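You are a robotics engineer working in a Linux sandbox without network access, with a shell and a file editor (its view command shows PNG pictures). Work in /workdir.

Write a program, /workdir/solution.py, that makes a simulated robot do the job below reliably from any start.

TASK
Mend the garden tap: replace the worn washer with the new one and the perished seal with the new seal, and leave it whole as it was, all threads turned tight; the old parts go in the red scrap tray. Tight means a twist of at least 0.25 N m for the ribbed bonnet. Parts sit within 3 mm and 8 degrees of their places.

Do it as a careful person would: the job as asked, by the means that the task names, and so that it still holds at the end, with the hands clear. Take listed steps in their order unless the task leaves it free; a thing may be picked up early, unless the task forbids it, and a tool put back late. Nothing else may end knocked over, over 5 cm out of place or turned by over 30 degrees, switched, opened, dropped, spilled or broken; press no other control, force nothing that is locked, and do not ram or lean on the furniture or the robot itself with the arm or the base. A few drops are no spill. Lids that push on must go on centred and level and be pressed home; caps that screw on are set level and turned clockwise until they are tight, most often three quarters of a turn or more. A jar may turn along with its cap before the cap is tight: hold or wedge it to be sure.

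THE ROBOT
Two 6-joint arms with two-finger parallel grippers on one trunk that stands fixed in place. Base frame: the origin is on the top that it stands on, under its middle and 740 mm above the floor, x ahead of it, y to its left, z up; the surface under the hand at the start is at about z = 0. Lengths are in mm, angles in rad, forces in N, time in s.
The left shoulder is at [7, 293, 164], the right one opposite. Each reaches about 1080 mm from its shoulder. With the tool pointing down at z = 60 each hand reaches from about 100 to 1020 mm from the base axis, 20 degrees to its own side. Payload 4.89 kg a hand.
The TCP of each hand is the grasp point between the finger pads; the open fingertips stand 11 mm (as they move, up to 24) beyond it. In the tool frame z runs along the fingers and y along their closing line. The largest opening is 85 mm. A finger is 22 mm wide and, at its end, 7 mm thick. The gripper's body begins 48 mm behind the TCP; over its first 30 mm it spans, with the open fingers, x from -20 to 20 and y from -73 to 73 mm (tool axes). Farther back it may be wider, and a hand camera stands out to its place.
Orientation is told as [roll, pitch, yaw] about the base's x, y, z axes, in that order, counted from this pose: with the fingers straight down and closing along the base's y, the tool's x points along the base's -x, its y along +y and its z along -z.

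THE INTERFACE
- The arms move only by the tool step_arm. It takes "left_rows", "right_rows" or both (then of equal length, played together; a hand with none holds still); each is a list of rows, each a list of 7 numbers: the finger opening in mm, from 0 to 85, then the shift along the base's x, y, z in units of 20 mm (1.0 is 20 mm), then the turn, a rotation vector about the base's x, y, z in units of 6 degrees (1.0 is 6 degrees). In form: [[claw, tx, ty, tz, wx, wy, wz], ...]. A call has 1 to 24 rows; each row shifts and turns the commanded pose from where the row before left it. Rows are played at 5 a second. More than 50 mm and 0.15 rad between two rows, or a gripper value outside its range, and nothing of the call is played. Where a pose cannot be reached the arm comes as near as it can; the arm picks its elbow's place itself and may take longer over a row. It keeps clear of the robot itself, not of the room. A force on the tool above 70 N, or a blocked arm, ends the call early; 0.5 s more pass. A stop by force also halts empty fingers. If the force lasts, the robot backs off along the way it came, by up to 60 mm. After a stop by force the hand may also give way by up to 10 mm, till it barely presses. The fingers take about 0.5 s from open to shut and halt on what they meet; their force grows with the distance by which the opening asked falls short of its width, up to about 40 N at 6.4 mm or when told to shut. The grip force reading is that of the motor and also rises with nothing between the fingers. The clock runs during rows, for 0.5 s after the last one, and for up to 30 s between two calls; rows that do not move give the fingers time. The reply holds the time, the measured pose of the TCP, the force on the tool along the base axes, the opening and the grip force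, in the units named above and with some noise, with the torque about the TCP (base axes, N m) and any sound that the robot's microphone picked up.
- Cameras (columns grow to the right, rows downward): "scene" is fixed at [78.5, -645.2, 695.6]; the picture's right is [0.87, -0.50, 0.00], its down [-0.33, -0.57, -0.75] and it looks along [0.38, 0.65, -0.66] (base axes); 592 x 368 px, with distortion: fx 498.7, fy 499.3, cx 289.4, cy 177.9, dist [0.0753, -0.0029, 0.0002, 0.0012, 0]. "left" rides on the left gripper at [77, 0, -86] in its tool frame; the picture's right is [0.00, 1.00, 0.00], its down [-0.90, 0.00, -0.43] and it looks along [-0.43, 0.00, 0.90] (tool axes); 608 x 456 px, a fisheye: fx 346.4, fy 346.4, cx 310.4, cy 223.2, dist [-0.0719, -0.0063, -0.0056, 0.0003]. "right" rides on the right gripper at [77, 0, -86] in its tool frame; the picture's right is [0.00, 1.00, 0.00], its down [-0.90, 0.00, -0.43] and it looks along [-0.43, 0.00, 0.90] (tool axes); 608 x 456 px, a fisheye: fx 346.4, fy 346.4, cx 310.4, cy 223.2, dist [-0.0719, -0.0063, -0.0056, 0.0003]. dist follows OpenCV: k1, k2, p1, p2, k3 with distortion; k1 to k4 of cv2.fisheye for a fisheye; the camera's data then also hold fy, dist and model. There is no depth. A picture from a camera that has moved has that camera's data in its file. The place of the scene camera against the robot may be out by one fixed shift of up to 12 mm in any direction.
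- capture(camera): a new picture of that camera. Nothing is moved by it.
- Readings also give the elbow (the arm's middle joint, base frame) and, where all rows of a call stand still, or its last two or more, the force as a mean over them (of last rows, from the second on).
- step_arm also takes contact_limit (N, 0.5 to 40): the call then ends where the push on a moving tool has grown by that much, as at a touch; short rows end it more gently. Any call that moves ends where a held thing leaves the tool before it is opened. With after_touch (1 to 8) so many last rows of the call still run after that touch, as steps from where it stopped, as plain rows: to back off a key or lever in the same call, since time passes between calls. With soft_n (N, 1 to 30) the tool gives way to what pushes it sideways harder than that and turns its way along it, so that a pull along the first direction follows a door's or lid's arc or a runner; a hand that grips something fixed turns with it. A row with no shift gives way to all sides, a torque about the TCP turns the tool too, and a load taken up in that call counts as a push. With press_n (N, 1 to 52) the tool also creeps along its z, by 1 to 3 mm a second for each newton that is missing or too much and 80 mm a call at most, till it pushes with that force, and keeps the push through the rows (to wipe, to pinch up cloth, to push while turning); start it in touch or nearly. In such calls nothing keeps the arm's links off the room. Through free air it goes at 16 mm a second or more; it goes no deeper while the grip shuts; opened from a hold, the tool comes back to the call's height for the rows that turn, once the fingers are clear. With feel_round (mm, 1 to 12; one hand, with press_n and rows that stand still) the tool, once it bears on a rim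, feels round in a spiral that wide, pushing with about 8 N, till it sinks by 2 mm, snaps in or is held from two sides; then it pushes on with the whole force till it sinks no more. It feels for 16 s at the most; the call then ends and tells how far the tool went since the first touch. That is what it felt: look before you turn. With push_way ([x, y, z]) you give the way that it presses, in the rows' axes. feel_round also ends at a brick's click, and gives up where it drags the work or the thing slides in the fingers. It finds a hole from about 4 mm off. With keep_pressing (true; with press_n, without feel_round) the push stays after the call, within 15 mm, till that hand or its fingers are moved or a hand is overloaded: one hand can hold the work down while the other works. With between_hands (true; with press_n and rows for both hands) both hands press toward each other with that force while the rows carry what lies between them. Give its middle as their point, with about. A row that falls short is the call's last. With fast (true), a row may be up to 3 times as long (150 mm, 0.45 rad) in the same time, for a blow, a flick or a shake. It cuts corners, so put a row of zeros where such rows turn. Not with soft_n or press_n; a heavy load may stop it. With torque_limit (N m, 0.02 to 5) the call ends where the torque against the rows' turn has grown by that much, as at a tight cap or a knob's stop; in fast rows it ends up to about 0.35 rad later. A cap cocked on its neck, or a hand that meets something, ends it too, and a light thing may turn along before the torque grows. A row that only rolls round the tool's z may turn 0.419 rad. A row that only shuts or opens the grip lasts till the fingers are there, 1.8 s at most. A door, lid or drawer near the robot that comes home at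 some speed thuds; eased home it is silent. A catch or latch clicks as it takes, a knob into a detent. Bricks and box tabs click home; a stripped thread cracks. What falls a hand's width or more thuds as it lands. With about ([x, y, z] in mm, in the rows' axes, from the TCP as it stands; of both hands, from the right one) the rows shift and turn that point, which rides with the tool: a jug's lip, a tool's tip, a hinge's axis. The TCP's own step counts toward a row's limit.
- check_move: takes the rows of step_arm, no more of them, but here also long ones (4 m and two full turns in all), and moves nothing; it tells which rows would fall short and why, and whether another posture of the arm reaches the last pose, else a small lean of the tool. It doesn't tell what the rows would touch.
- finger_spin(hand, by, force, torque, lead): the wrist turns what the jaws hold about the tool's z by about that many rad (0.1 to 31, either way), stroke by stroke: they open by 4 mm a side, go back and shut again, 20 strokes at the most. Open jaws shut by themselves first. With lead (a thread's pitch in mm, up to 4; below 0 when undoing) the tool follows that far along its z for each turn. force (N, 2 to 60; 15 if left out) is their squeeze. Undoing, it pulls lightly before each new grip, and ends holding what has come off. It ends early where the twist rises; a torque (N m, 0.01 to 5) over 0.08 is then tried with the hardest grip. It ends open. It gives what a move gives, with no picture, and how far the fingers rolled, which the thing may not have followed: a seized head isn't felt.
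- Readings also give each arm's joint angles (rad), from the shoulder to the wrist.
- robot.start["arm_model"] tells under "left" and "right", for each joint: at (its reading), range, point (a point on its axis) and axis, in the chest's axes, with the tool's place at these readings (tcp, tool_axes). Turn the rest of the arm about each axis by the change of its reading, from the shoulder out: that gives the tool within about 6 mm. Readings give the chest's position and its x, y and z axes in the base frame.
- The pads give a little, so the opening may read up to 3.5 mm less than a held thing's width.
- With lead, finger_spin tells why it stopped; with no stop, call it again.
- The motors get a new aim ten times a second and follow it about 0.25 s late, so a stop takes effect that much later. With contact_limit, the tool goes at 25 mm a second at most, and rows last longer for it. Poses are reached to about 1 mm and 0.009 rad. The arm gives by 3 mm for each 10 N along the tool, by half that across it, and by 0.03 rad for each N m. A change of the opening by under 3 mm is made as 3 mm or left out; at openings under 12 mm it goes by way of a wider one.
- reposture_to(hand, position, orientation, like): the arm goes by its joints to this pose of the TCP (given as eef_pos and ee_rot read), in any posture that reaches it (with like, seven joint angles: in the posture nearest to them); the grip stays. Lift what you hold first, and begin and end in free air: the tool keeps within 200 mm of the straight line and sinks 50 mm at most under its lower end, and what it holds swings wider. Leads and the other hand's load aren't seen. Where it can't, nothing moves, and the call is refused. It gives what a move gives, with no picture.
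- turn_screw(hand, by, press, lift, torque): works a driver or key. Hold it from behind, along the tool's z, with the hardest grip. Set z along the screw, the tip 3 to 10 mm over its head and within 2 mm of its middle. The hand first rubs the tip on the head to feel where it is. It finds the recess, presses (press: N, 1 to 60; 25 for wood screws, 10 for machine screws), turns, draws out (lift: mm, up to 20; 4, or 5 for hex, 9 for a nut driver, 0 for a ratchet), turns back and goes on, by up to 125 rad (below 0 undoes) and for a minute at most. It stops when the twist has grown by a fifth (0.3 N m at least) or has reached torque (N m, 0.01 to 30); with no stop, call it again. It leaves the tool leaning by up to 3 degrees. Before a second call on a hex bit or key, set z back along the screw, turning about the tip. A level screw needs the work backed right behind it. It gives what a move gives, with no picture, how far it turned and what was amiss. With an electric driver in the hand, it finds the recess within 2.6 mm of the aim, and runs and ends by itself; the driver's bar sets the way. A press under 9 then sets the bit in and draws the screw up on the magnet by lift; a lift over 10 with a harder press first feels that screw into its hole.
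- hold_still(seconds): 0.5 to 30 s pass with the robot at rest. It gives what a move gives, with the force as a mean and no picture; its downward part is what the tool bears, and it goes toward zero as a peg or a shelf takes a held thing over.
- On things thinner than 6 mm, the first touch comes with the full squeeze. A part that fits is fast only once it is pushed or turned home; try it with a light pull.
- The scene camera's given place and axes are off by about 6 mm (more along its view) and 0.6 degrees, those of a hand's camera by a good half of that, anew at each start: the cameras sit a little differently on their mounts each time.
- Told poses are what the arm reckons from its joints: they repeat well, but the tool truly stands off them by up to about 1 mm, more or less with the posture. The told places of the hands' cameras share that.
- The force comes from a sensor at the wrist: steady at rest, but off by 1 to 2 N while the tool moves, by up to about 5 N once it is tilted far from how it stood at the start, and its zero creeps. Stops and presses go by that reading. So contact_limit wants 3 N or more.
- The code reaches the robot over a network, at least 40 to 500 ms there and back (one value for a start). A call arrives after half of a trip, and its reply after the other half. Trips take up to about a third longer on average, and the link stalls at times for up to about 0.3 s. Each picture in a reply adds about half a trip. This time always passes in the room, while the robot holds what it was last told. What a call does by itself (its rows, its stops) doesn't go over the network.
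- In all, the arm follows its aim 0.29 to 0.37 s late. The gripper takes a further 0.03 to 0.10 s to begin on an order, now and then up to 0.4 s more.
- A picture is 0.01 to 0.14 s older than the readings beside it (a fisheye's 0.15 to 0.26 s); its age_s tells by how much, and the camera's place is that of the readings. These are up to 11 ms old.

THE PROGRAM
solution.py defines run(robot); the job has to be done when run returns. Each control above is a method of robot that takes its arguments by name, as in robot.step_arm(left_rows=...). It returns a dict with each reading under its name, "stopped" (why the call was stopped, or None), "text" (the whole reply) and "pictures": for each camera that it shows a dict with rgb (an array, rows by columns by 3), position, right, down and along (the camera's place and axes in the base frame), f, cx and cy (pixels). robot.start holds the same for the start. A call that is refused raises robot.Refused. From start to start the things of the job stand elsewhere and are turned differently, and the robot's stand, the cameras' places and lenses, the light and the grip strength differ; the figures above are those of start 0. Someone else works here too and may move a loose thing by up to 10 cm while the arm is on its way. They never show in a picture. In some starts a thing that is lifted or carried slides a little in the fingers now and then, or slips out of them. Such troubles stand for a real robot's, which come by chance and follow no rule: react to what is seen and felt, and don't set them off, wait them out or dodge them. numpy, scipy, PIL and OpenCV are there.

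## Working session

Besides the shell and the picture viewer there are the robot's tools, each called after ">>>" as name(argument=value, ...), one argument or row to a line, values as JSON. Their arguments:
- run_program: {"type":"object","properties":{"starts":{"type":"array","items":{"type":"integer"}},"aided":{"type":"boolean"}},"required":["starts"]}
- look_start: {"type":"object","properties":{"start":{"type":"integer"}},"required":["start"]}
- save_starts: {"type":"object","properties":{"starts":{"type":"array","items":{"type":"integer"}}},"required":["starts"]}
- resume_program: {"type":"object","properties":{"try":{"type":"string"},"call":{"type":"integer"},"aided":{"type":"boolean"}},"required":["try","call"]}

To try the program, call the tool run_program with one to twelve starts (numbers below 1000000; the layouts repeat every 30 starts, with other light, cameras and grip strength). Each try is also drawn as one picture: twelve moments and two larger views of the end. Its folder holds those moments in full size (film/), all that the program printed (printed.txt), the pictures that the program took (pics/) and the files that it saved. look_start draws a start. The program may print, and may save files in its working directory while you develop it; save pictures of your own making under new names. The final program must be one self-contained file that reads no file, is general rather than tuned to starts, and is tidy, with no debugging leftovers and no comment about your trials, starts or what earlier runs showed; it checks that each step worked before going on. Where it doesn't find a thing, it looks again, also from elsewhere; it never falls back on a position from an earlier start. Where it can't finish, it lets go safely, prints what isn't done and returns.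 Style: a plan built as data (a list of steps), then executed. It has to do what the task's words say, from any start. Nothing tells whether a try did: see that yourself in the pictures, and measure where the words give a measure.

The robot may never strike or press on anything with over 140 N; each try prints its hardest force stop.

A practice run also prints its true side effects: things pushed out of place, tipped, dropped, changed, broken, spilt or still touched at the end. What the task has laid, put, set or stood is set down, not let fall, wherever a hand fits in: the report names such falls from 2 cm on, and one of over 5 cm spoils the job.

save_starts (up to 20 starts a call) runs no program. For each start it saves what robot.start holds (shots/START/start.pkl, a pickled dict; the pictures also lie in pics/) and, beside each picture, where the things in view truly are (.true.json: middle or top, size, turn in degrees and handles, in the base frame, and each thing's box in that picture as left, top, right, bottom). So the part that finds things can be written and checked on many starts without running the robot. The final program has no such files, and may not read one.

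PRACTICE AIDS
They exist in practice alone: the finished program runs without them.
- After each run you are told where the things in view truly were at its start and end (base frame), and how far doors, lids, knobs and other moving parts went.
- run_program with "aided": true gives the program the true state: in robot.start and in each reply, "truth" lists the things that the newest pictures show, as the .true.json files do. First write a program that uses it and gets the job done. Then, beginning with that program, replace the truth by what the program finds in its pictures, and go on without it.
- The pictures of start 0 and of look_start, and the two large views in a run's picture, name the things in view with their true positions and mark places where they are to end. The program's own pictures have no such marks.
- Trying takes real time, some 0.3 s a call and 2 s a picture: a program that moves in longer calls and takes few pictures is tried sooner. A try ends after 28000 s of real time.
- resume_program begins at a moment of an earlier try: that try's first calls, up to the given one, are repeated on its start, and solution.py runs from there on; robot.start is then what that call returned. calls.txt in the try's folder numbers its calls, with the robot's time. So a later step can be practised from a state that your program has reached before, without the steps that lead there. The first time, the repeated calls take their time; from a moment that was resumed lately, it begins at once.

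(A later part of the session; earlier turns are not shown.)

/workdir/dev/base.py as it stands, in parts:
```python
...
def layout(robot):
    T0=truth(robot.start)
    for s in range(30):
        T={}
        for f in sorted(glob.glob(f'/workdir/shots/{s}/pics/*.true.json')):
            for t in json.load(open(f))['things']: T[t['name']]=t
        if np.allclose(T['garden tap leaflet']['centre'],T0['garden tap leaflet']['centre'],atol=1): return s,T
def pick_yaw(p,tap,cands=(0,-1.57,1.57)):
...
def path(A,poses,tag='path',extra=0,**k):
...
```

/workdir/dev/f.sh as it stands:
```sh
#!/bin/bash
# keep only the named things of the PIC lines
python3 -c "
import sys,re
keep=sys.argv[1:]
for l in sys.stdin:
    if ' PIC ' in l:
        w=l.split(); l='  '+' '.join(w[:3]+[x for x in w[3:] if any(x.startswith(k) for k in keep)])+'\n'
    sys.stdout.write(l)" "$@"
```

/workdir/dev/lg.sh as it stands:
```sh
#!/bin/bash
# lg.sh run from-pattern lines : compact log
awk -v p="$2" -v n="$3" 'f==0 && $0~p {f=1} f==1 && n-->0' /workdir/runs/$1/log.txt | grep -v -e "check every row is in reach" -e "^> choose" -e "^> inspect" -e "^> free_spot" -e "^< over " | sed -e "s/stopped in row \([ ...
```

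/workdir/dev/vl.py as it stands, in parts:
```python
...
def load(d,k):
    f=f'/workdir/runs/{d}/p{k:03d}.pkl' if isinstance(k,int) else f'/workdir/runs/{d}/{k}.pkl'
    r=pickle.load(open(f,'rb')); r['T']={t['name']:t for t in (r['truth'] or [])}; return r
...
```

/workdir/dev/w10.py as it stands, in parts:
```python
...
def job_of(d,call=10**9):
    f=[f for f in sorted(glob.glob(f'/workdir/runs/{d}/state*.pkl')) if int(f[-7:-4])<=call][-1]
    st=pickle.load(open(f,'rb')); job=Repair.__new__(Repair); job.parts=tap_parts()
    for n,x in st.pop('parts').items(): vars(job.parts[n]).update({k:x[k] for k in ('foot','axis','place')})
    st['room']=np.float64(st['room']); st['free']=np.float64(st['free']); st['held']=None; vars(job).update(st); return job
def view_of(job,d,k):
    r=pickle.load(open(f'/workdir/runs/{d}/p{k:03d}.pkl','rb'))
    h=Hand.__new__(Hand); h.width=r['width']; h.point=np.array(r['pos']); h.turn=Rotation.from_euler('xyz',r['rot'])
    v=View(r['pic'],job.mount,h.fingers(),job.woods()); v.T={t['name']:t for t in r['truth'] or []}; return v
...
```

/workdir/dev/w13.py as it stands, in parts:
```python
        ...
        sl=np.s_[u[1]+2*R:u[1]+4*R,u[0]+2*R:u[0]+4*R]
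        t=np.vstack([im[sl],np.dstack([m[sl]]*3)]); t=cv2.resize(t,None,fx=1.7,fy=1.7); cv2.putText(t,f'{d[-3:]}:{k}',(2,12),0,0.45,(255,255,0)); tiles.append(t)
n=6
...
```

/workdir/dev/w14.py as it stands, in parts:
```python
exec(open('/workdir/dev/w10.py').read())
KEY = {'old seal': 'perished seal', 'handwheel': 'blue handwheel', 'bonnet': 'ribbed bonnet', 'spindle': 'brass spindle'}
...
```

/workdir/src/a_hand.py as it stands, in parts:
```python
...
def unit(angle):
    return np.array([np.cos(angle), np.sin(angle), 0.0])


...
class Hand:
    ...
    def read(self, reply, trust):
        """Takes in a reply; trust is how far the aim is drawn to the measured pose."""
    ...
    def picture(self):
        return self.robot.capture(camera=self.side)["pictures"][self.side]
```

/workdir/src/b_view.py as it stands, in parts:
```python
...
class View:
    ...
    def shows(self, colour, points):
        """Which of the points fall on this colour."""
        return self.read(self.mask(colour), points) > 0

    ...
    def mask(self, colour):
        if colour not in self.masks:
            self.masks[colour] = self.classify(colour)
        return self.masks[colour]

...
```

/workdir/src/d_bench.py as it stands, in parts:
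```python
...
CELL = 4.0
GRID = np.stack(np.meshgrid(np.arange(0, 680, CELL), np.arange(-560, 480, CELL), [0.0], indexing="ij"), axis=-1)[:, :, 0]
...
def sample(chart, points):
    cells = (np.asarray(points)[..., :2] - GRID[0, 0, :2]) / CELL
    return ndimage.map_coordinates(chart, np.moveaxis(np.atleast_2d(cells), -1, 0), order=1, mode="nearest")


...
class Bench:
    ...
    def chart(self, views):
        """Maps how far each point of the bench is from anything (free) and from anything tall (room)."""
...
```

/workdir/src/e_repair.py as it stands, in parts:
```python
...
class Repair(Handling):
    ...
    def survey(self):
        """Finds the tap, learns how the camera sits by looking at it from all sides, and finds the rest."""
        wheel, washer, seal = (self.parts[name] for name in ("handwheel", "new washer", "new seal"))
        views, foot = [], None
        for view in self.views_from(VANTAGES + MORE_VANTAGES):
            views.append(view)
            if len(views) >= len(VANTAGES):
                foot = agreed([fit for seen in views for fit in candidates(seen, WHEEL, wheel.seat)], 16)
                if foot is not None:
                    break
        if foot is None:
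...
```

View /workdir/v/a.png

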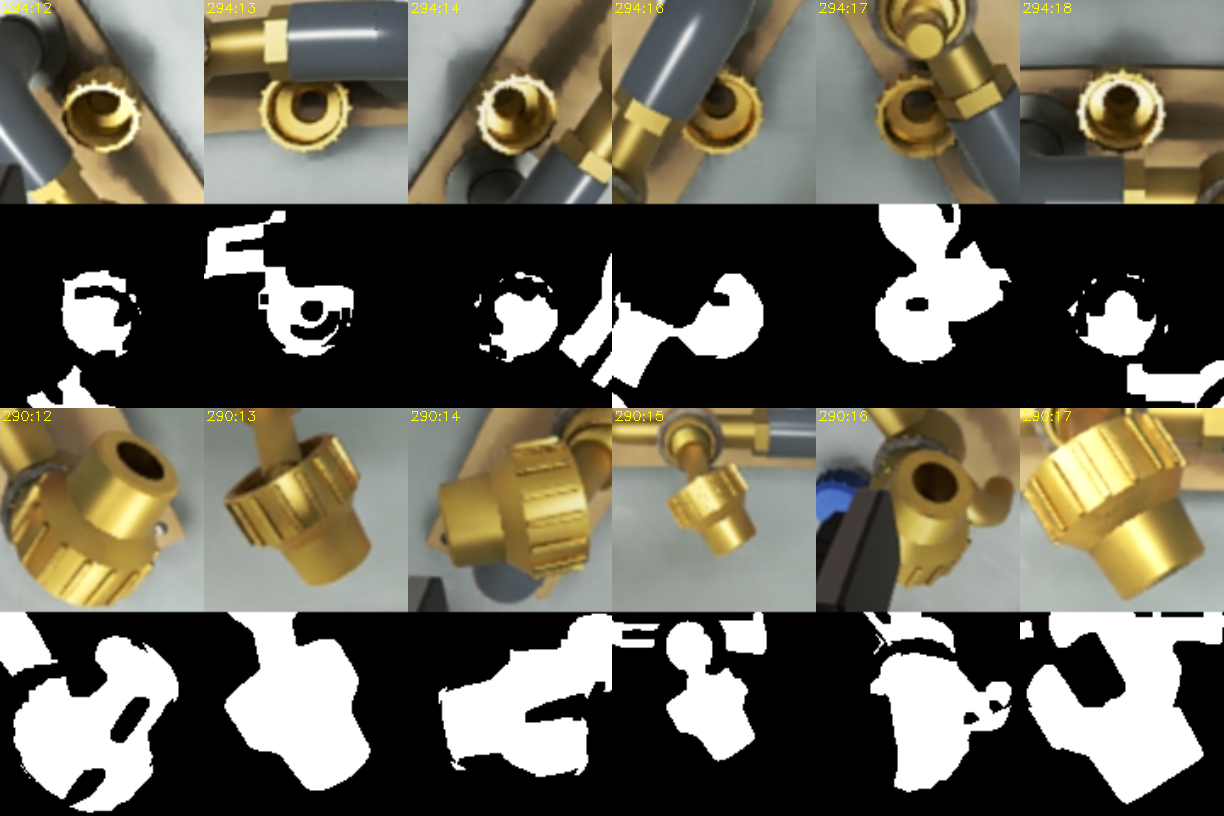

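```bash
cd /workdir; sed -n 415,445p runs/063_start278/log.txt | grep -v "check every" | dev/f.sh bonnet | cut -c1-200; echo ======; dev/lg.sh 063_start284 "> drop_in ..spindle" 175 200 | dev/f.sh spindle | grep -v -e "^> study" -e "^< study" -e "search" -e "locate" -e "recognise" -e "w 70" -e "w 69" -e "^> choose" -e "^<!" | awk '/PIC/{n++; if(n%3!=1) next} {print}'
```

```text
  #254 step11 t475 [229.0, 111.5, 168.6] [-0.002, 0.003, 3.142] F [1.3, 0.1, -0.7] Tz 0.01 w 70.1  
  #255 PIC 45 bonnet[207,-59,19]/180
  #257 step7 t478 [228.9, 111.4, 168.4] [0.002, 0.0, 1.042] F [1.1, -0.1, -0.3] Tz -0.01 w 70.1  
  #258 PIC 46 bonnet[207,-59,19]/180
  #260 step7 t482 [228.9, 111.3, 169.1] [0.0, 0.0, -1.043] F [0.9, -0.9, -0.2] Tz 0.0 w 70.1  
  #261 PIC 47 bonnet[207,-59,19]/180
> recognise [['View', 'View', 'View'], 'spindle', [228.79, 111.39, 24.66]] 
< recognise ('FIT', [228.35, 114.84, 21.37], [0.14, -0.99, -0.09], 95.11, 0.86, 0.99, 0.93)
< study ['View', 'View', 'View']
   AT spindle bench [232.67  85.02  18.67] tilt 95 way -82 [sc 0.86 al 0.99 seen 0.93 ov 0.71]
< search ['View', 'View', 'View']
> winkle_out ['spindle'] 
> choose  
< choose [224.74, 83.87, 36.73, 0.14, 0.05, -0.35]
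  #263 step10 t487 [211.0, 81.6, 169.8] [0.005, -0.345, 0.141] F [1.0, 0.7, 1.2] Tz -0.06 w 72.8  
  #264 step24 t493 [211.2, 81.7, 76.0] [0.005, -0.353, 0.139] F [0.2, 0.7, 1.4] Tz -0.04 w 72.8 {'contact_limit': 3.0} 
  #265 step1 t494 [211.6, 81.8, 73.9] [0.005, -0.353, 0.139] F [0.8, 1.1, 1.2] Tz -0.05 w 72.8 {'contact_limit': 3.0} 
  #266 step14 t498 [224.4, 83.6, 36.4] [0.005, -0.353, 0.139] F [0.5, 0.4, 1.2] Tz -0.01 w 72.8 {'contact_limit': 3.0} 
  #267 step2 t500 [224.2, 84.0, 37.8] [-0.003, -0.359, 0.145] F [-0.3, 1.0, 1.8] Tz -0.08 w 49.3  ['stopped in row 1 (right hand): the force on the tool passed its limit at 70 N (the readings are from
  #268 step8 t501 [223.1, 84.3, 46.1] [-0.005, -0.36, 0.14] F [-5.1, -2.4, 20.9] Tz -0.04 w 22.3 {'contact_limit': 10.0} ['stopped in row 2 (right hand): the force on the tool changed by as much as wa
  #269 step2 t502 [223.2, 84.2, 46.4] [-0.001, -0.363, 0.138] F [1.0, -0.7, 2.9] Tz -0.03 w 22.0 {'contact_limit': 3.0} ['stopped in row 2 (right hand): the force on the tool changed by as much as was
  #270 step2 t504 [222.9, 84.8, 46.1] [-0.003, -0.356, 0.147] F [1.0, 0.3, 1.0] Tz -0.04 w 72.8  
> search ['spindle'] 
> study ['spindle', [228.35, 114.84, 21.37]] 
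  #271 step3 t506 [222.8, 84.5, 168.5] [-0.003, -0.356, 0.147] F [0.2, 0.6, 0.4] Tz -0.07 w 72.8  
  #273 step10 t509 [228.7, 114.9, 168.4] [0.005, 0.002, -1.044] F [1.2, -0.6, 0.1] Tz 0.02 w 69.8  
  #274 PIC 48 bonnet[207,-59,19]/180
======
> drop_in ['spindle'] 
> fetch ['spindle'] 
> pick_up ['spindle'] {'just_seen': False}
< choose [176.46,56.31,55.5,0.0,0.0,0.0]
  #240 step16 t473 [176.3,55.7,122.7] [~,0.0] F [0.3,0.6,0.3] Tz 0.0 w 31.6  
> sight ['spindle'] 
  #241 PIC 32 spindle[177,56,30]
< sight True
   AT spindle bench [177.71  56.45  30.25] tilt 0 way 0 [sc 0.98 al 1.00 seen 1.00 ov 0.90]
  #242 step2 t475 [178.2,56.4,96.7] [~,0.0] F [0.5,0.7,0.1] Tz 0.02 w 31.6  
  #243 step2 t476 [178.2,56.4,96.7] [~,0.0] F [0.2,0.9,0.1] Tz 0.02 w 31.6  
  #244 step2 t478 [177.0,55.9,96.8] [~,0.0] F [0.3,0.4,-0.1] Tz 0.01 w 31.6  
  #245 step11 t481 [177.1,56.2,56.2] [~,0.0] F [-0.1,0.5,0.0] Tz 0.0 w 31.6 {cl: 4.0} 
> grasp ['spindle'] 
  #246 step2 t483 [177.0,56.1,56.3] [~,0.0] F [-0.2,0.5,0.7] Tz -0.01 w 12.4  
< grasp True
< pick_up True
> offer [-1.57,94.5,2.5] 
  #247 step18 t484 [176.9,55.8,182.0] [~,0.0] F [0.5,0.6,-0.1] Tz -0.01 w 0.0  ['stopped in row 4 (right hand): the held thing left the tool; the commanded pose is now the measured one']
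  #248 step2 t486 [176.9,55.9,182.0] [~,0.0] F [0.7,0.6,-0.3] Tz 0.0 w 0.0  
  #249 step2 t488 [176.9,55.9,182.0] [~,0.0] F [0.5,0.6,-0.5] Tz 0.0 w 32.0  
> recover [] 
> drop_in ['spindle'] 
> fetch ['spindle'] 
  #258 PIC 35 spindle[178,57,30]
   AT spindle bench [177.58  57.54  30.25] tilt 0 way 0 [sc 0.97 al 1.00 seen 1.00 ov 0.88]
> pick_up ['spindle'] {'just_seen': True}
< choose [177.58,57.54,55.5,0.0,0.0,0.0]
  #260 step24 t507 [178.2,57.8,145.9] [~,0.0] F [0.2,0.3,0.2] Tz -0.02 w 32.0  
  #261 step2 t508 [177.9,58.0,123.3] [~,0.002] F [0.2,0.1,0.4] Tz 0.0 w 32.0  
> sight ['spindle'] 
< sight True
   AT spindle bench [177.52  57.42  30.25] tilt 0 way 0 [sc 0.97 al 1.00 seen 1.00 ov 0.89]
  #263 step2 t510 [177.5,57.5,96.6] [~,0.002] F [0.4,0.2,0.4] Tz 0.01 w 32.0  
  #264 step11 t514 [177.3,57.3,56.1] [~,0.002] F [0.3,0.2,0.5] Tz 0.0 w 32.0 {cl: 4.0} 
> grasp ['spindle'] 
  #265 step2 t516 [177.3,57.3,56.1] [~,0.002] F [0.3,0.4,0.8] Tz 0.0 w 12.4  
< grasp True
< pick_up True
> offer [-1.57,94.5,2.5] 
  #266 step18 t517 [177.2,57.8,199.9] [~,0.002] F [0.1,0.2,-0.4] Tz -0.01 w 0.0  ['stopped in row 5 (right hand): the held thing left the tool; the commanded pose is now the measured one']
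  #267 step2 t519 [177.2,57.8,199.8] [~,0.002] F [-0.2,0.1,-0.4] Tz -0.01 w 0.0  
  #268 step2 t520 [177.2,57.9,199.8] [~,0.002] F [-0.2,0.4,-0.7] Tz -0.01 w 32.0  
> recover [] 
> drop_in ['spindle'] 
> fetch ['spindle'] 
  #274 PIC 38 spindle[140,104,8]/97
   AT spindle lost [177.53  57.91  30.25] tilt 0 way 0 [sc 0.97 al 1.00 seen 1.00 ov 0.89]
  #279 step24 t538 [177.1,57.4,330.3] [~,-0.005] F [0.2,0.3,0.0] Tz 0.01 w 84.8  
  #283 PIC 41 spindle[140,104,8]/97
   AT spindle bench [139.9  104.34   8.67] tilt 95 way 130 [sc 0.96 al 0.98 seen 0.99 ov 0.86]
> turn_up ['spindle'] 
  #291 check right hand would fall short: row 2,3,4 (row 2: the arm would meet the other arm; short by 6.0 mm and 0.593 rad; no clear posture reaches the last po
  #292 check right hand would fall short: row 4,5,6,7 (row 4: the arm would meet the other arm; short by 0.0 mm and 0.07 rad; no clear posture reaches the last 
< choose [138.78,105.69,27.93,2.26,0.0,0.0]
  #294 step8 t557 [139.5,105.8,169.5] [~,2.262] F [-0.1,0.0,0.0] Tz 0.0 w 32.0  
  #295 step2 t558 [137.9,105.4,169.2] [~,2.264] F [0.1,0.3,-0.1] Tz 0.0 w 32.0  
  #296 step2 t560 [139.0,105.7,169.3] [~,2.264] F [-0.1,0.2,0.0] Tz -0.01 w 32.0  
  #297 step24 t565 [138.9,106.3,49.1] [~,2.264] F [-0.1,0.2,0.6] Tz 0.02 w 32.0 {cl: 3.0} 
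  #298 step10 t568 [138.7,106.1,26.7] [~,2.264] F [0.4,0.2,0.3] Tz 0.0 w 32.0 {cl: 3.0} 
> grasp ['spindle'] 
  #299 step2 t570 [138.7,106.2,26.8] [~,2.263] F [0.1,0.2,0.8] Tz 0.0 w 12.8  
< grasp True
  #300 step4 t572 [138.6,106.0,47.0] [~,2.263] F [0.2,0.6,-1.0] Tz -0.01 w 12.8  
> put_aside [] 
  #302 check right hand would fall short: row 4,5 (row 4: the arm would meet the other arm; short by 71.0 mm and 0.0 rad; no clear posture reaches the last pose f
  #304 check right hand would fall short: row 3,4,5 (row 3: the arm would meet the other arm; short by 6.0 mm and 0.297 rad; no clear posture reaches the last po
< choose [360.0,104.32,26.8,1.57,0.0,0.0]
  #307 step10 t578 [360.6,104.1,201.4] [~,1.573] F [-0.6,0.4,-0.5] Tz 0.01 w 12.8  
  #308 PIC 44 spindle[360,101,183]/97
> set_down [[360.0,104.32,26.8,1.57,0.0,0.0],'bench'] 
  #309 step4 t580 [359.5,104.6,47.8] [~,1.574] F [-0.2,0.2,-0.2] Tz -0.01 w 12.8  
  #310 step12 t583 [359.6,104.7,26.9] [~,1.574] F [-0.3,0.4,0.5] Tz 0.0 w 12.8 {cl: 3.0} ['TOUCH 8l']
> release ['bench'] 
  #311 step2 t584 [359.6,104.7,26.9] [~,1.573] F [-0.4,0.4,0.6] Tz -0.01 w 32.0  
  #312 step8 t587 [359.5,104.5,103.7] [~,1.574] F [0.0,0.2,-0.5] Tz -0.02 w 32.0  
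  #313 step2 t588 [359.0,104.2,168.7] [~,1.573] F [0.0,0.2,-0.3] Tz 0.0 w 32.0  
  #322 PIC 47 spindle[364,102,8]/97
   AT spindle bench [363.74 103.25   8.67] tilt 95 way 93 [sc 0.96 al 0.99 seen 1.00 ov 0.86]
> turn_up ['spindle'] 
< choose [362.96,117.1,23.45,1.63,-1.0,-0.06]
  #325 step22 t608 [363.5,115.6,169.3] [0.007,1.002,1.632] F [-2.0,-1.4,0.4] Tz 0.29 w 32.0  
  #326 step2 t610 [363.0,116.9,169.0] [0.005,1.002,1.63] F [-1.6,-1.4,0.1] Tz 0.26 w 32.0  
  #327 step24 t616 [363.7,117.4,51.2] [0.005,1.002,1.63] F [-1.5,-1.1,0.8] Tz 0.25 w 32.0 {cl: 3.0} 
  #328 step11 t619 [364.0,117.6,25.1] [0.005,1.002,1.63] F [-1.8,-0.9,0.5] Tz 0.28 w 32.0 {cl: 3.0} 
> grasp ['spindle'] 
  #329 step2 t621 [364.1,117.6,25.2] [0.005,1.002,1.63] F [-1.7,-1.0,0.7] Tz 0.31 w 12.8  
< grasp True
  #330 step4 t622 [363.3,117.6,45.0] [0.005,1.0,1.63] F [-2.0,-1.0,-0.9] Tz 0.29 w 12.8  
> put_aside [] 
< choose [176.0,73.74,43.03,-1.57,-0.66,-0.0]
  #332 step24 t629 [201.4,79.5,204.4] [-0.326,-0.634,-1.049] F [-0.2,-1.4,-0.6] Tz 0.04 w 12.8  
```

```bash
cd /workdir; cat > dev/w16.py <<'E'
exec(open('/workdir/dev/w10.py').read())
tiles=[]
for d in sys.argv[1:]:
    job=job_of(d,60); vs=[view_of(job,d,k) for k in range(1,11)]; job.chart(vs)
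    im=np.zeros(job.room.shape+(3,),np.uint8); im[job.free>0]=(160,160,160); im[job.room<=0]=(0,0,200)
    t=next(v.T['garden tap leaflet'] for v in vs if 'garden tap leaflet' in v.T); c=np.array(t['centre']); a=np.radians(t['yaw'])
    im=cv2.resize(im,None,fx=1.6,fy=1.6,interpolation=0)
    q=np.array([c+sx*210*unit(a)+sy*96*unit(a+np.pi/2) for sx,sy in ((1,1),(1,-1),(-1,-1),(-1,1))])
    cv2.polylines(im,[np.int32(((q[:,:2]-GRID[0,0,:2])/CELL*1.6)[:,::-1])],True,(0,255,0))
    cv2.putText(im,d[-3:],(2,12),0,0.45,(255,255,0)); tiles.append(im)
while len(tiles)%3: tiles.append(tiles[0]*0)
cv2.imwrite('/workdir/v/a.png',np.vstack([np.hstack(tiles[i:i+3]) for i in range(0,len(tiles),3)]))
E
python dev/w16.py $(cd runs; ls -d 063*)
```

```text
(no output)
```

View /workdir/v/a.png

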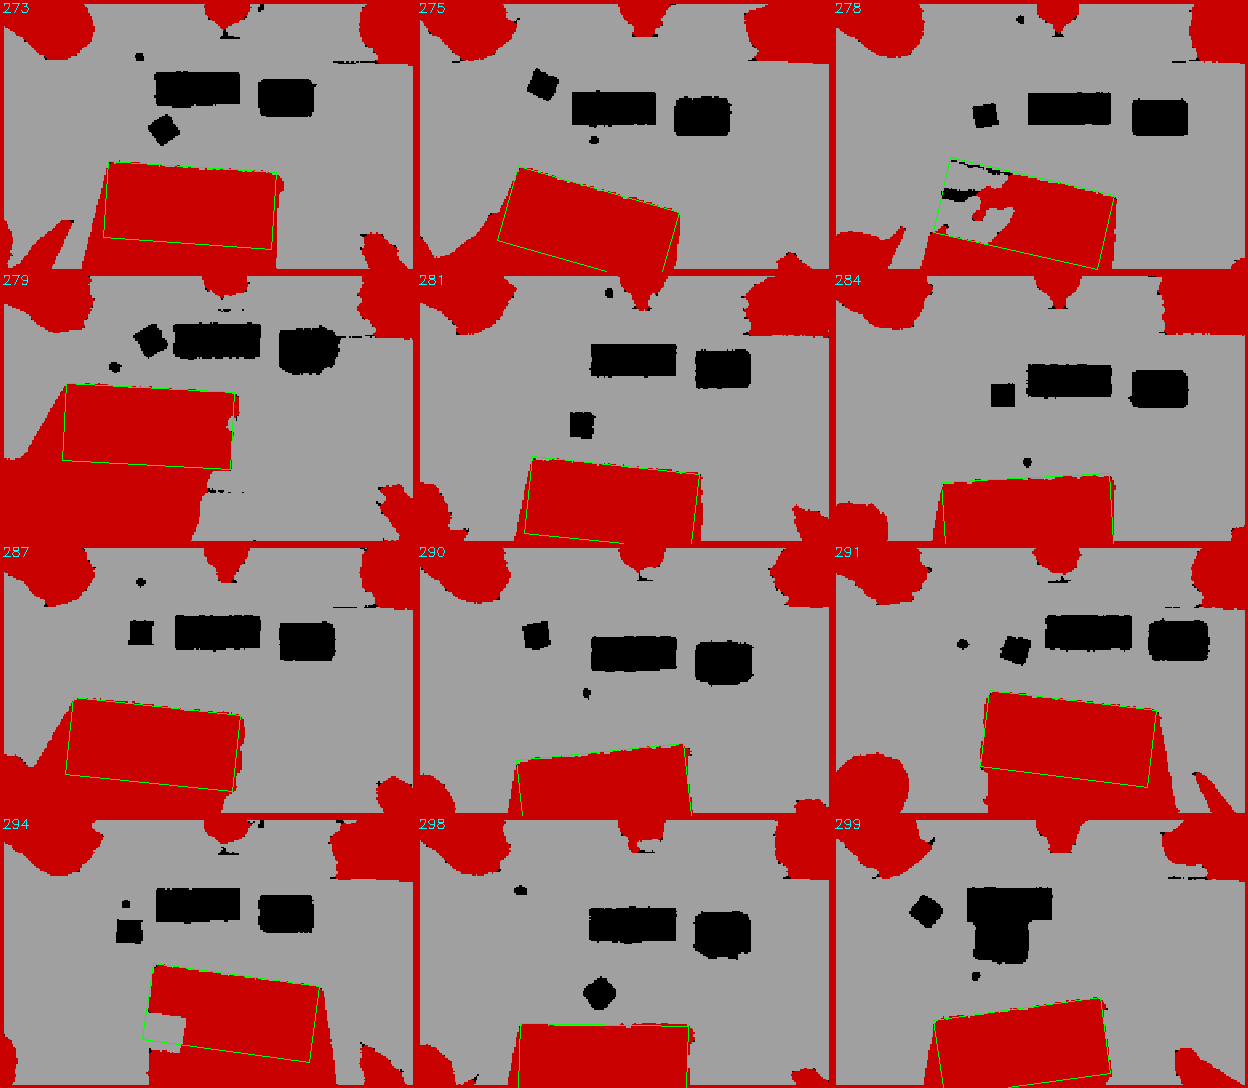

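```bash
cd /workdir; cat > dev/w17.py <<'E'
exec(open('/workdir/dev/w10.py').read())
def one(d):
    try: job=job_of(d,60)
    except Exception: return []
    vs=[view_of(job,d,k) for k in range(1,11)]
    t=next((v.T['garden tap leaflet'] for v in vs if 'garden tap leaflet' in v.T),None)
    if not t: return []
    c=np.array(t['centre']); a=np.radians(t['yaw'])
    inside=(np.abs((GRID-c)@unit(a))<200)&(np.abs((GRID-c)@unit(a+np.pi/2))<86)
    out=[]
    for k,v in enumerate(vs):
        m=v.mask('bare'); lab,n=ndimage.label(m); L=v.read(lab,GRID).astype(int)
        for r in range(1,n+1):
            bad=np.sum((L==r)&inside); tot=np.sum(L==r); px=lab==r
            out.append((d,k+1,bad,tot,px.mean(),np.median(v.light[px]),np.median((v.rgb[...,0]-v.rgb[...,2])[px])))
    return out
from multiprocessing import Pool
cv2.setNumThreads(1)
D=[os.path.basename(d) for p in sys.argv[1:] for d in sorted(glob.glob('/workdir/runs/'+p))]
with Pool(2) as p: R=sum(p.map(one,D),[])
for r in R:
    if r[2]>15: print('BAD %s v%d bad %d of %d size %.3f light %.2f warm %.2f'%r)
G=np.array([r[2:] for r in R if r[2]<=15 and r[3]>50]); print(len(G),'sizes',np.percentile(G[:,2],[0,5,10,25,50])*100,'light',np.percentile(G[:,3],[0,5,50,95,100])*100)
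E
python dev/w17.py '056*' '057*' '060*' '062*' '063*' '046*'
```

```text
BAD 056_start159 v1 bad 290 of 14321 size 0.305 light 1.16 warm -0.04
BAD 056_start159 v1 bad 225 of 2247 size 0.123 light 1.13 warm 0.02
BAD 056_start159 v3 bad 1954 of 23473 size 0.498 light 1.04 warm -0.01
BAD 056_start159 v4 bad 73 of 16760 size 0.441 light 0.99 warm -0.00
BAD 056_start159 v5 bad 259 of 20090 size 0.467 light 1.01 warm -0.00
BAD 056_start159 v10 bad 532 of 16271 size 0.524 light 1.06 warm -0.00
BAD 063_start278 v3 bad 389 of 25604 size 0.543 light 1.00 warm 0.00
BAD 063_start278 v4 bad 767 of 23165 size 0.521 light 1.00 warm -0.01
BAD 063_start278 v5 bad 46 of 24294 size 0.522 light 1.04 warm -0.01
BAD 063_start278 v6 bad 210 of 19088 size 0.545 light 1.03 warm -0.00
BAD 063_start278 v7 bad 38 of 12446 size 0.500 light 1.01 warm -0.03
BAD 063_start294 v7 bad 335 of 12523 size 0.498 light 1.06 warm -0.08
713 sizes [13.2 42.  44.  48.  51.5] light [ 72.6  95.9 101.  104.  105.7]
```

```bash
cd /workdir; cat > dev/w18.py <<'E'
exec(open('/workdir/dev/w10.py').read())
tiles=[]
for a in sys.argv[1:]:
    d,ks=a.split(':')
    for k in map(int,ks.split(',')):
        job=job_of(d,60); v=view_of(job,d,k); im=v.picture['rgb'].copy(); m=v.mask('bare')
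        im[m]=im[m]*[0.6,1,0.6]; im=cv2.resize(im,None,fx=0.7,fy=0.7); cv2.putText(im,f'{d[-3:]}:{k}',(2,12),0,0.45,(255,255,0)); tiles.append(im)
while len(tiles)%3: tiles.append(tiles[0]*0)
cv2.imwrite('/workdir/v/a.png',np.vstack([np.hstack(tiles[i:i+3]) for i in range(0,len(tiles),3)])[...,::-1])
E
python dev/w18.py 056_start159:1,3,10 063_start278:3,4 063_start294:7
```

```text
(no output)
```

View /workdir/v/a.png

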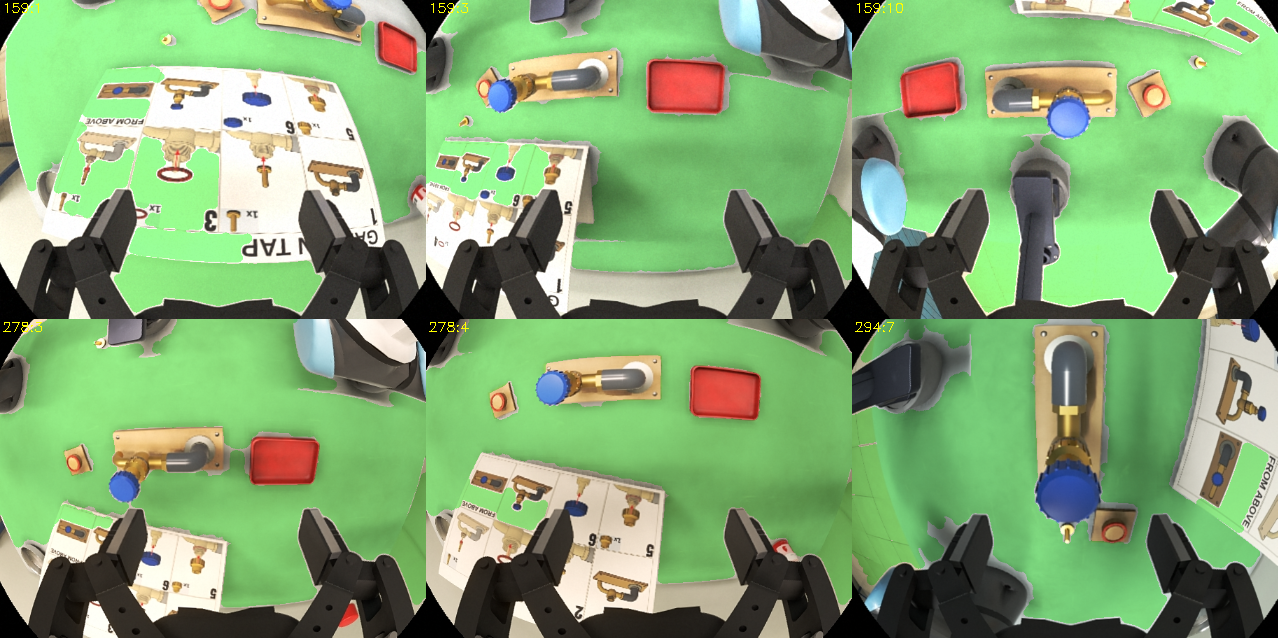

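```bash
cd /workdir; cat > dev/w19.py <<'E'
exec(open('/workdir/dev/w10.py').read())
def votes(d):
    f=f'/tmp/votes_{d}.pkl'
    if os.path.exists(f): return pickle.load(open(f,'rb'))
    try: job=job_of(d,60)
    except Exception: return None
    vs=[view_of(job,d,k) for k in range(1,11)]
    T={}
    for v in vs: T.update(v.T)
    if 'garden tap leaflet' not in T: return None
    r=(d,np.array([v.shows('bare',GRID) for v in vs]),np.array([v.read(v.light>=0.4,GRID)>0 for v in vs]),T,job.tap,job.heading)
    pickle.dump(r,open(f,'wb')); return r
from multiprocessing import Pool
cv2.setNumThreads(1)
D=[os.path.basename(d) for p in ['046*','056*','057*','060*','062*','063*'] for d in sorted(glob.glob('/workdir/runs/'+p))]
with Pool(2) as p: R=list(filter(None,p.map(votes,D)))
def chart(B,L,tap,heading,share):
    bare=B.sum(0)>share*L.sum(0)
    along = (GRID - tap) @ unit(heading)
    board = (np.abs(along - 32) < 115) & (np.abs((GRID - tap) @ unit(heading + np.pi / 2)) < 55)
    islands, _ = ndimage.label(ndimage.binary_opening(~bare & ~board, iterations=2, border_value=1))
    coast = np.unique([*islands[0], *islands[-1], *islands[:, 0], *islands[:, -1]])
    tall = np.isin(islands, coast[coast > 0])
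    return bare,tall
for share in (0,0.3,0.4,0.5,0.6):
    leak=[];false=[];lost=[]
    for d,B,L,T,tap,h in R:
        bare,tall=chart(B,L,tap,h,share); t=T['garden tap leaflet']; c=np.array(t['centre']); a=np.radians(t['yaw'])
        u,w=(GRID-c)@unit(a),(GRID-c)@unit(a+np.pi/2)
        leak.append(np.sum((np.abs(u)<200)&(np.abs(w)<86)&~tall&(GRID[...,0]<660)))
        false.append(np.sum((w<-108)&(GRID[...,0]>140)&(np.abs(GRID[...,1]+30)<280)&tall))
        room=CELL*(ndimage.distance_transform_edt(~tall)-ndimage.distance_transform_edt(tall))
        lost+=[(d[-3:],n[4:8],int(sample(room,np.array(T[n]['centre']))[0])) for n in ('new washer','new seal') if sample(room,np.array(T[n]['centre']))[0]<=14]
    print(share,'leak',sorted(leak)[-6:],'false',sorted(false)[-8:],lost)
share=float(sys.argv[1]); tiles=[]
for d,B,L,T,tap,h in R:
    if d[-3:] not in sys.argv[2:]: continue
    bare,tall=chart(B,L,tap,h,share); im=np.zeros(bare.shape+(3,),np.uint8); im[bare]=160; im[tall]=(0,0,200); im=cv2.resize(im,None,fx=1.6,fy=1.6,interpolation=0)
    t=T['garden tap leaflet']; c=np.array(t['centre']); a=np.radians(t['yaw'])
    q=np.array([c+sx*210*unit(a)+sy*96*unit(a+np.pi/2) for sx,sy in ((1,1),(1,-1),(-1,-1),(-1,1))])
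    cv2.polylines(im,[np.int32(((q[:,:2]-GRID[0,0,:2])/CELL*1.6)[:,::-1])],True,(0,255,0))
    cv2.putText(im,d[-3:],(2,12),0,0.45,(255,255,0)); tiles.append(im)
while len(tiles)%3: tiles.append(tiles[0]*0)
cv2.imwrite('/workdir/v/a.png',np.vstack([np.hstack(tiles[i:i+3]) for i in range(0,len(tiles),3)]))
E
python dev/w19.py 0.4 159 278 294 279 281 299
```

```text
0 leak [np.int64(0), np.int64(0), np.int64(14), np.int64(335), np.int64(1313), np.int64(2938)] false [np.int64(0), np.int64(0), np.int64(0), np.int64(0), np.int64(0), np.int64(0), np.int64(2), np.int64(686)] []
0.3 leak [np.int64(0), np.int64(0), np.int64(0), np.int64(0), np.int64(90), np.int64(481)] false [np.int64(2), np.int64(2), np.int64(2), np.int64(3), np.int64(3), np.int64(6), np.int64(7), np.int64(711)] []
0.4 leak [np.int64(0), np.int64(0), np.int64(0), np.int64(0), np.int64(0), np.int64(157)] false [np.int64(6), np.int64(10), np.int64(10), np.int64(15), np.int64(15), np.int64(51), np.int64(53), np.int64(741)] [('120', 'wash', -11), ('180', 'wash', -10)]
0.5 leak [np.int64(0), np.int64(0), np.int64(0), np.int64(0), np.int64(0), np.int64(9)] false [np.int64(33), np.int64(51), np.int64(53), np.int64(53), np.int64(62), np.int64(64), np.int64(65), np.int64(767)] [('120', 'wash', -11), ('180', 'wash', -11)]
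0.6 leak [np.int64(0), np.int64(0), np.int64(0), np.int64(0), np.int64(0), np.int64(9)] false [np.int64(47), np.int64(55), np.int64(59), np.int64(66), np.int64(69), np.int64(75), np.int64(83), np.int64(789)] [('120', 'wash', -11), ('180', 'wash', -11)]
```

View /workdir/v/a.png

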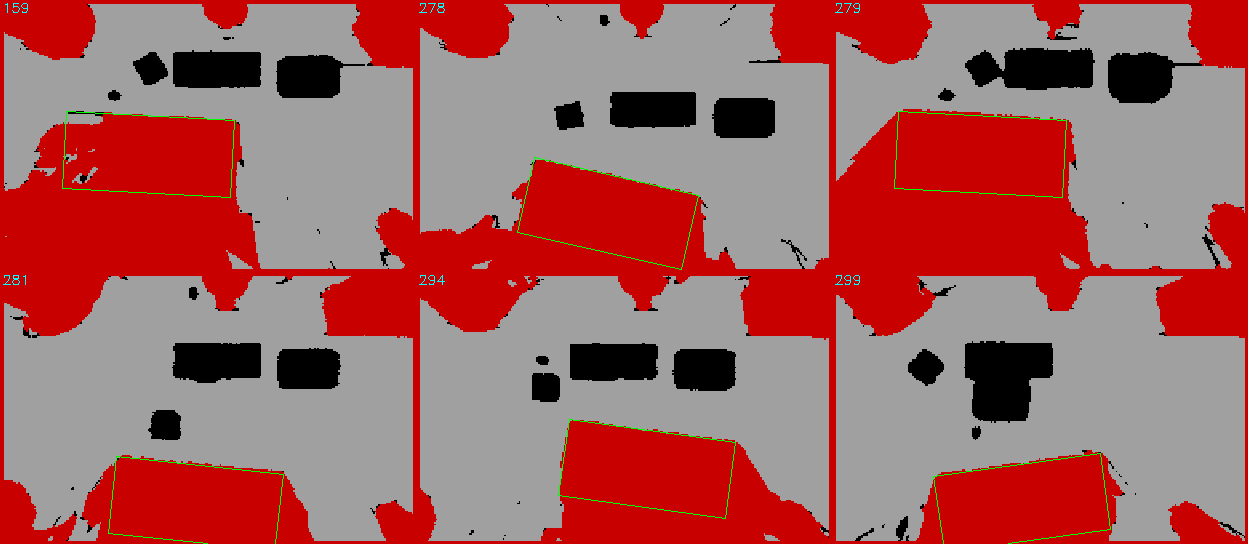

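```bash
cd /workdir; python - <<'E'
s=open('dev/w19.py').read()
s=s.replace("    bare=B.sum(0)>share*L.sum(0)\n","    bare=B.any(0)&~(ndimage.binary_opening(B.sum(0)<=share*L.sum(0),np.ones((11,11)))&(GRID[...,0]>tap[0]+70))\n")
s=s.replace("false.append(np.sum(","false.append((int(np.sum(").replace("<280)&tall))","<280)&tall)),d[-3:]))").replace("leak.append(np.sum(","leak.append(int(np.sum(").replace("<660)))","<660))))")
open('dev/w19.py','w').write(s)
E
python dev/w19.py 0.55 159 278 294 120 180 299
```

```text
0 leak [0, 0, 14, 335, 1313, 2938] false [(0, '287'), (0, '290'), (0, '291'), (0, '294'), (0, '298'), (0, '299'), (2, '113'), (686, '219')] []
0.3 leak [0, 0, 0, 0, 160, 588] false [(0, '294'), (0, '298'), (0, '299'), (1, '124'), (1, '252'), (2, '113'), (2, '155'), (686, '219')] []
0.4 leak [0, 0, 0, 0, 0, 373] false [(0, '298'), (0, '299'), (1, '124'), (1, '252'), (2, '209'), (8, '113'), (9, '155'), (710, '219')] []
0.5 leak [0, 0, 0, 0, 0, 11] false [(5, '181'), (8, '124'), (12, '209'), (12, '298'), (15, '119'), (16, '155'), (18, '113'), (714, '219')] []
0.6 leak [0, 0, 0, 0, 0, 11] false [(9, '216'), (12, '209'), (14, '258'), (25, '119'), (27, '155'), (28, '298'), (29, '113'), (739, '219')] []
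```

View /workdir/v/a.png

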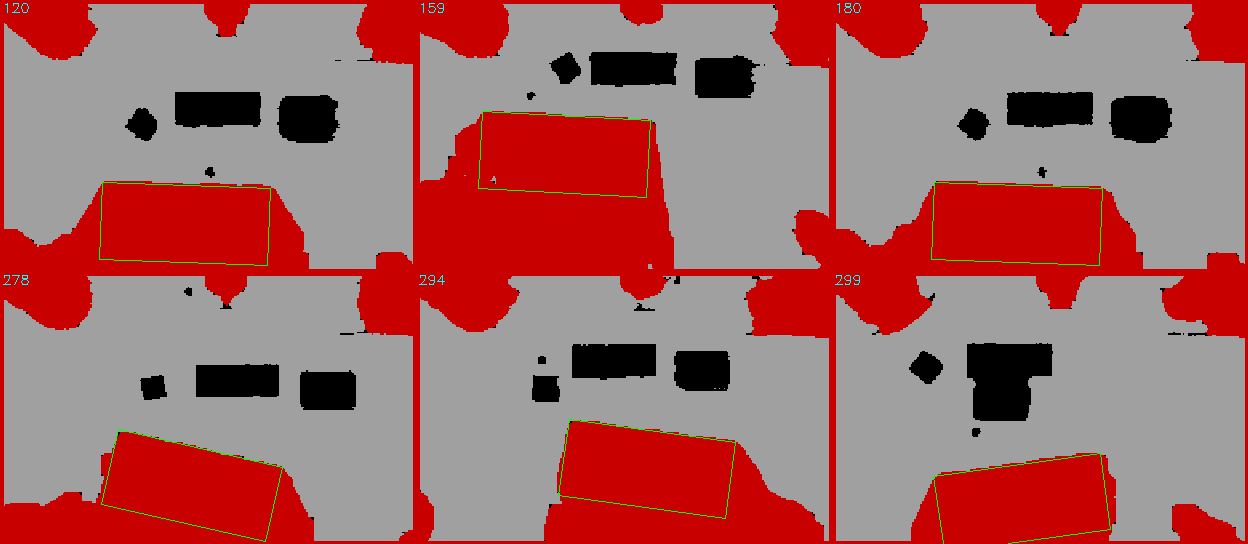

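```bash
cd /workdir; python dev/w19.py 0.5 219 113 155 >/dev/null
```

```text
(no output)
```

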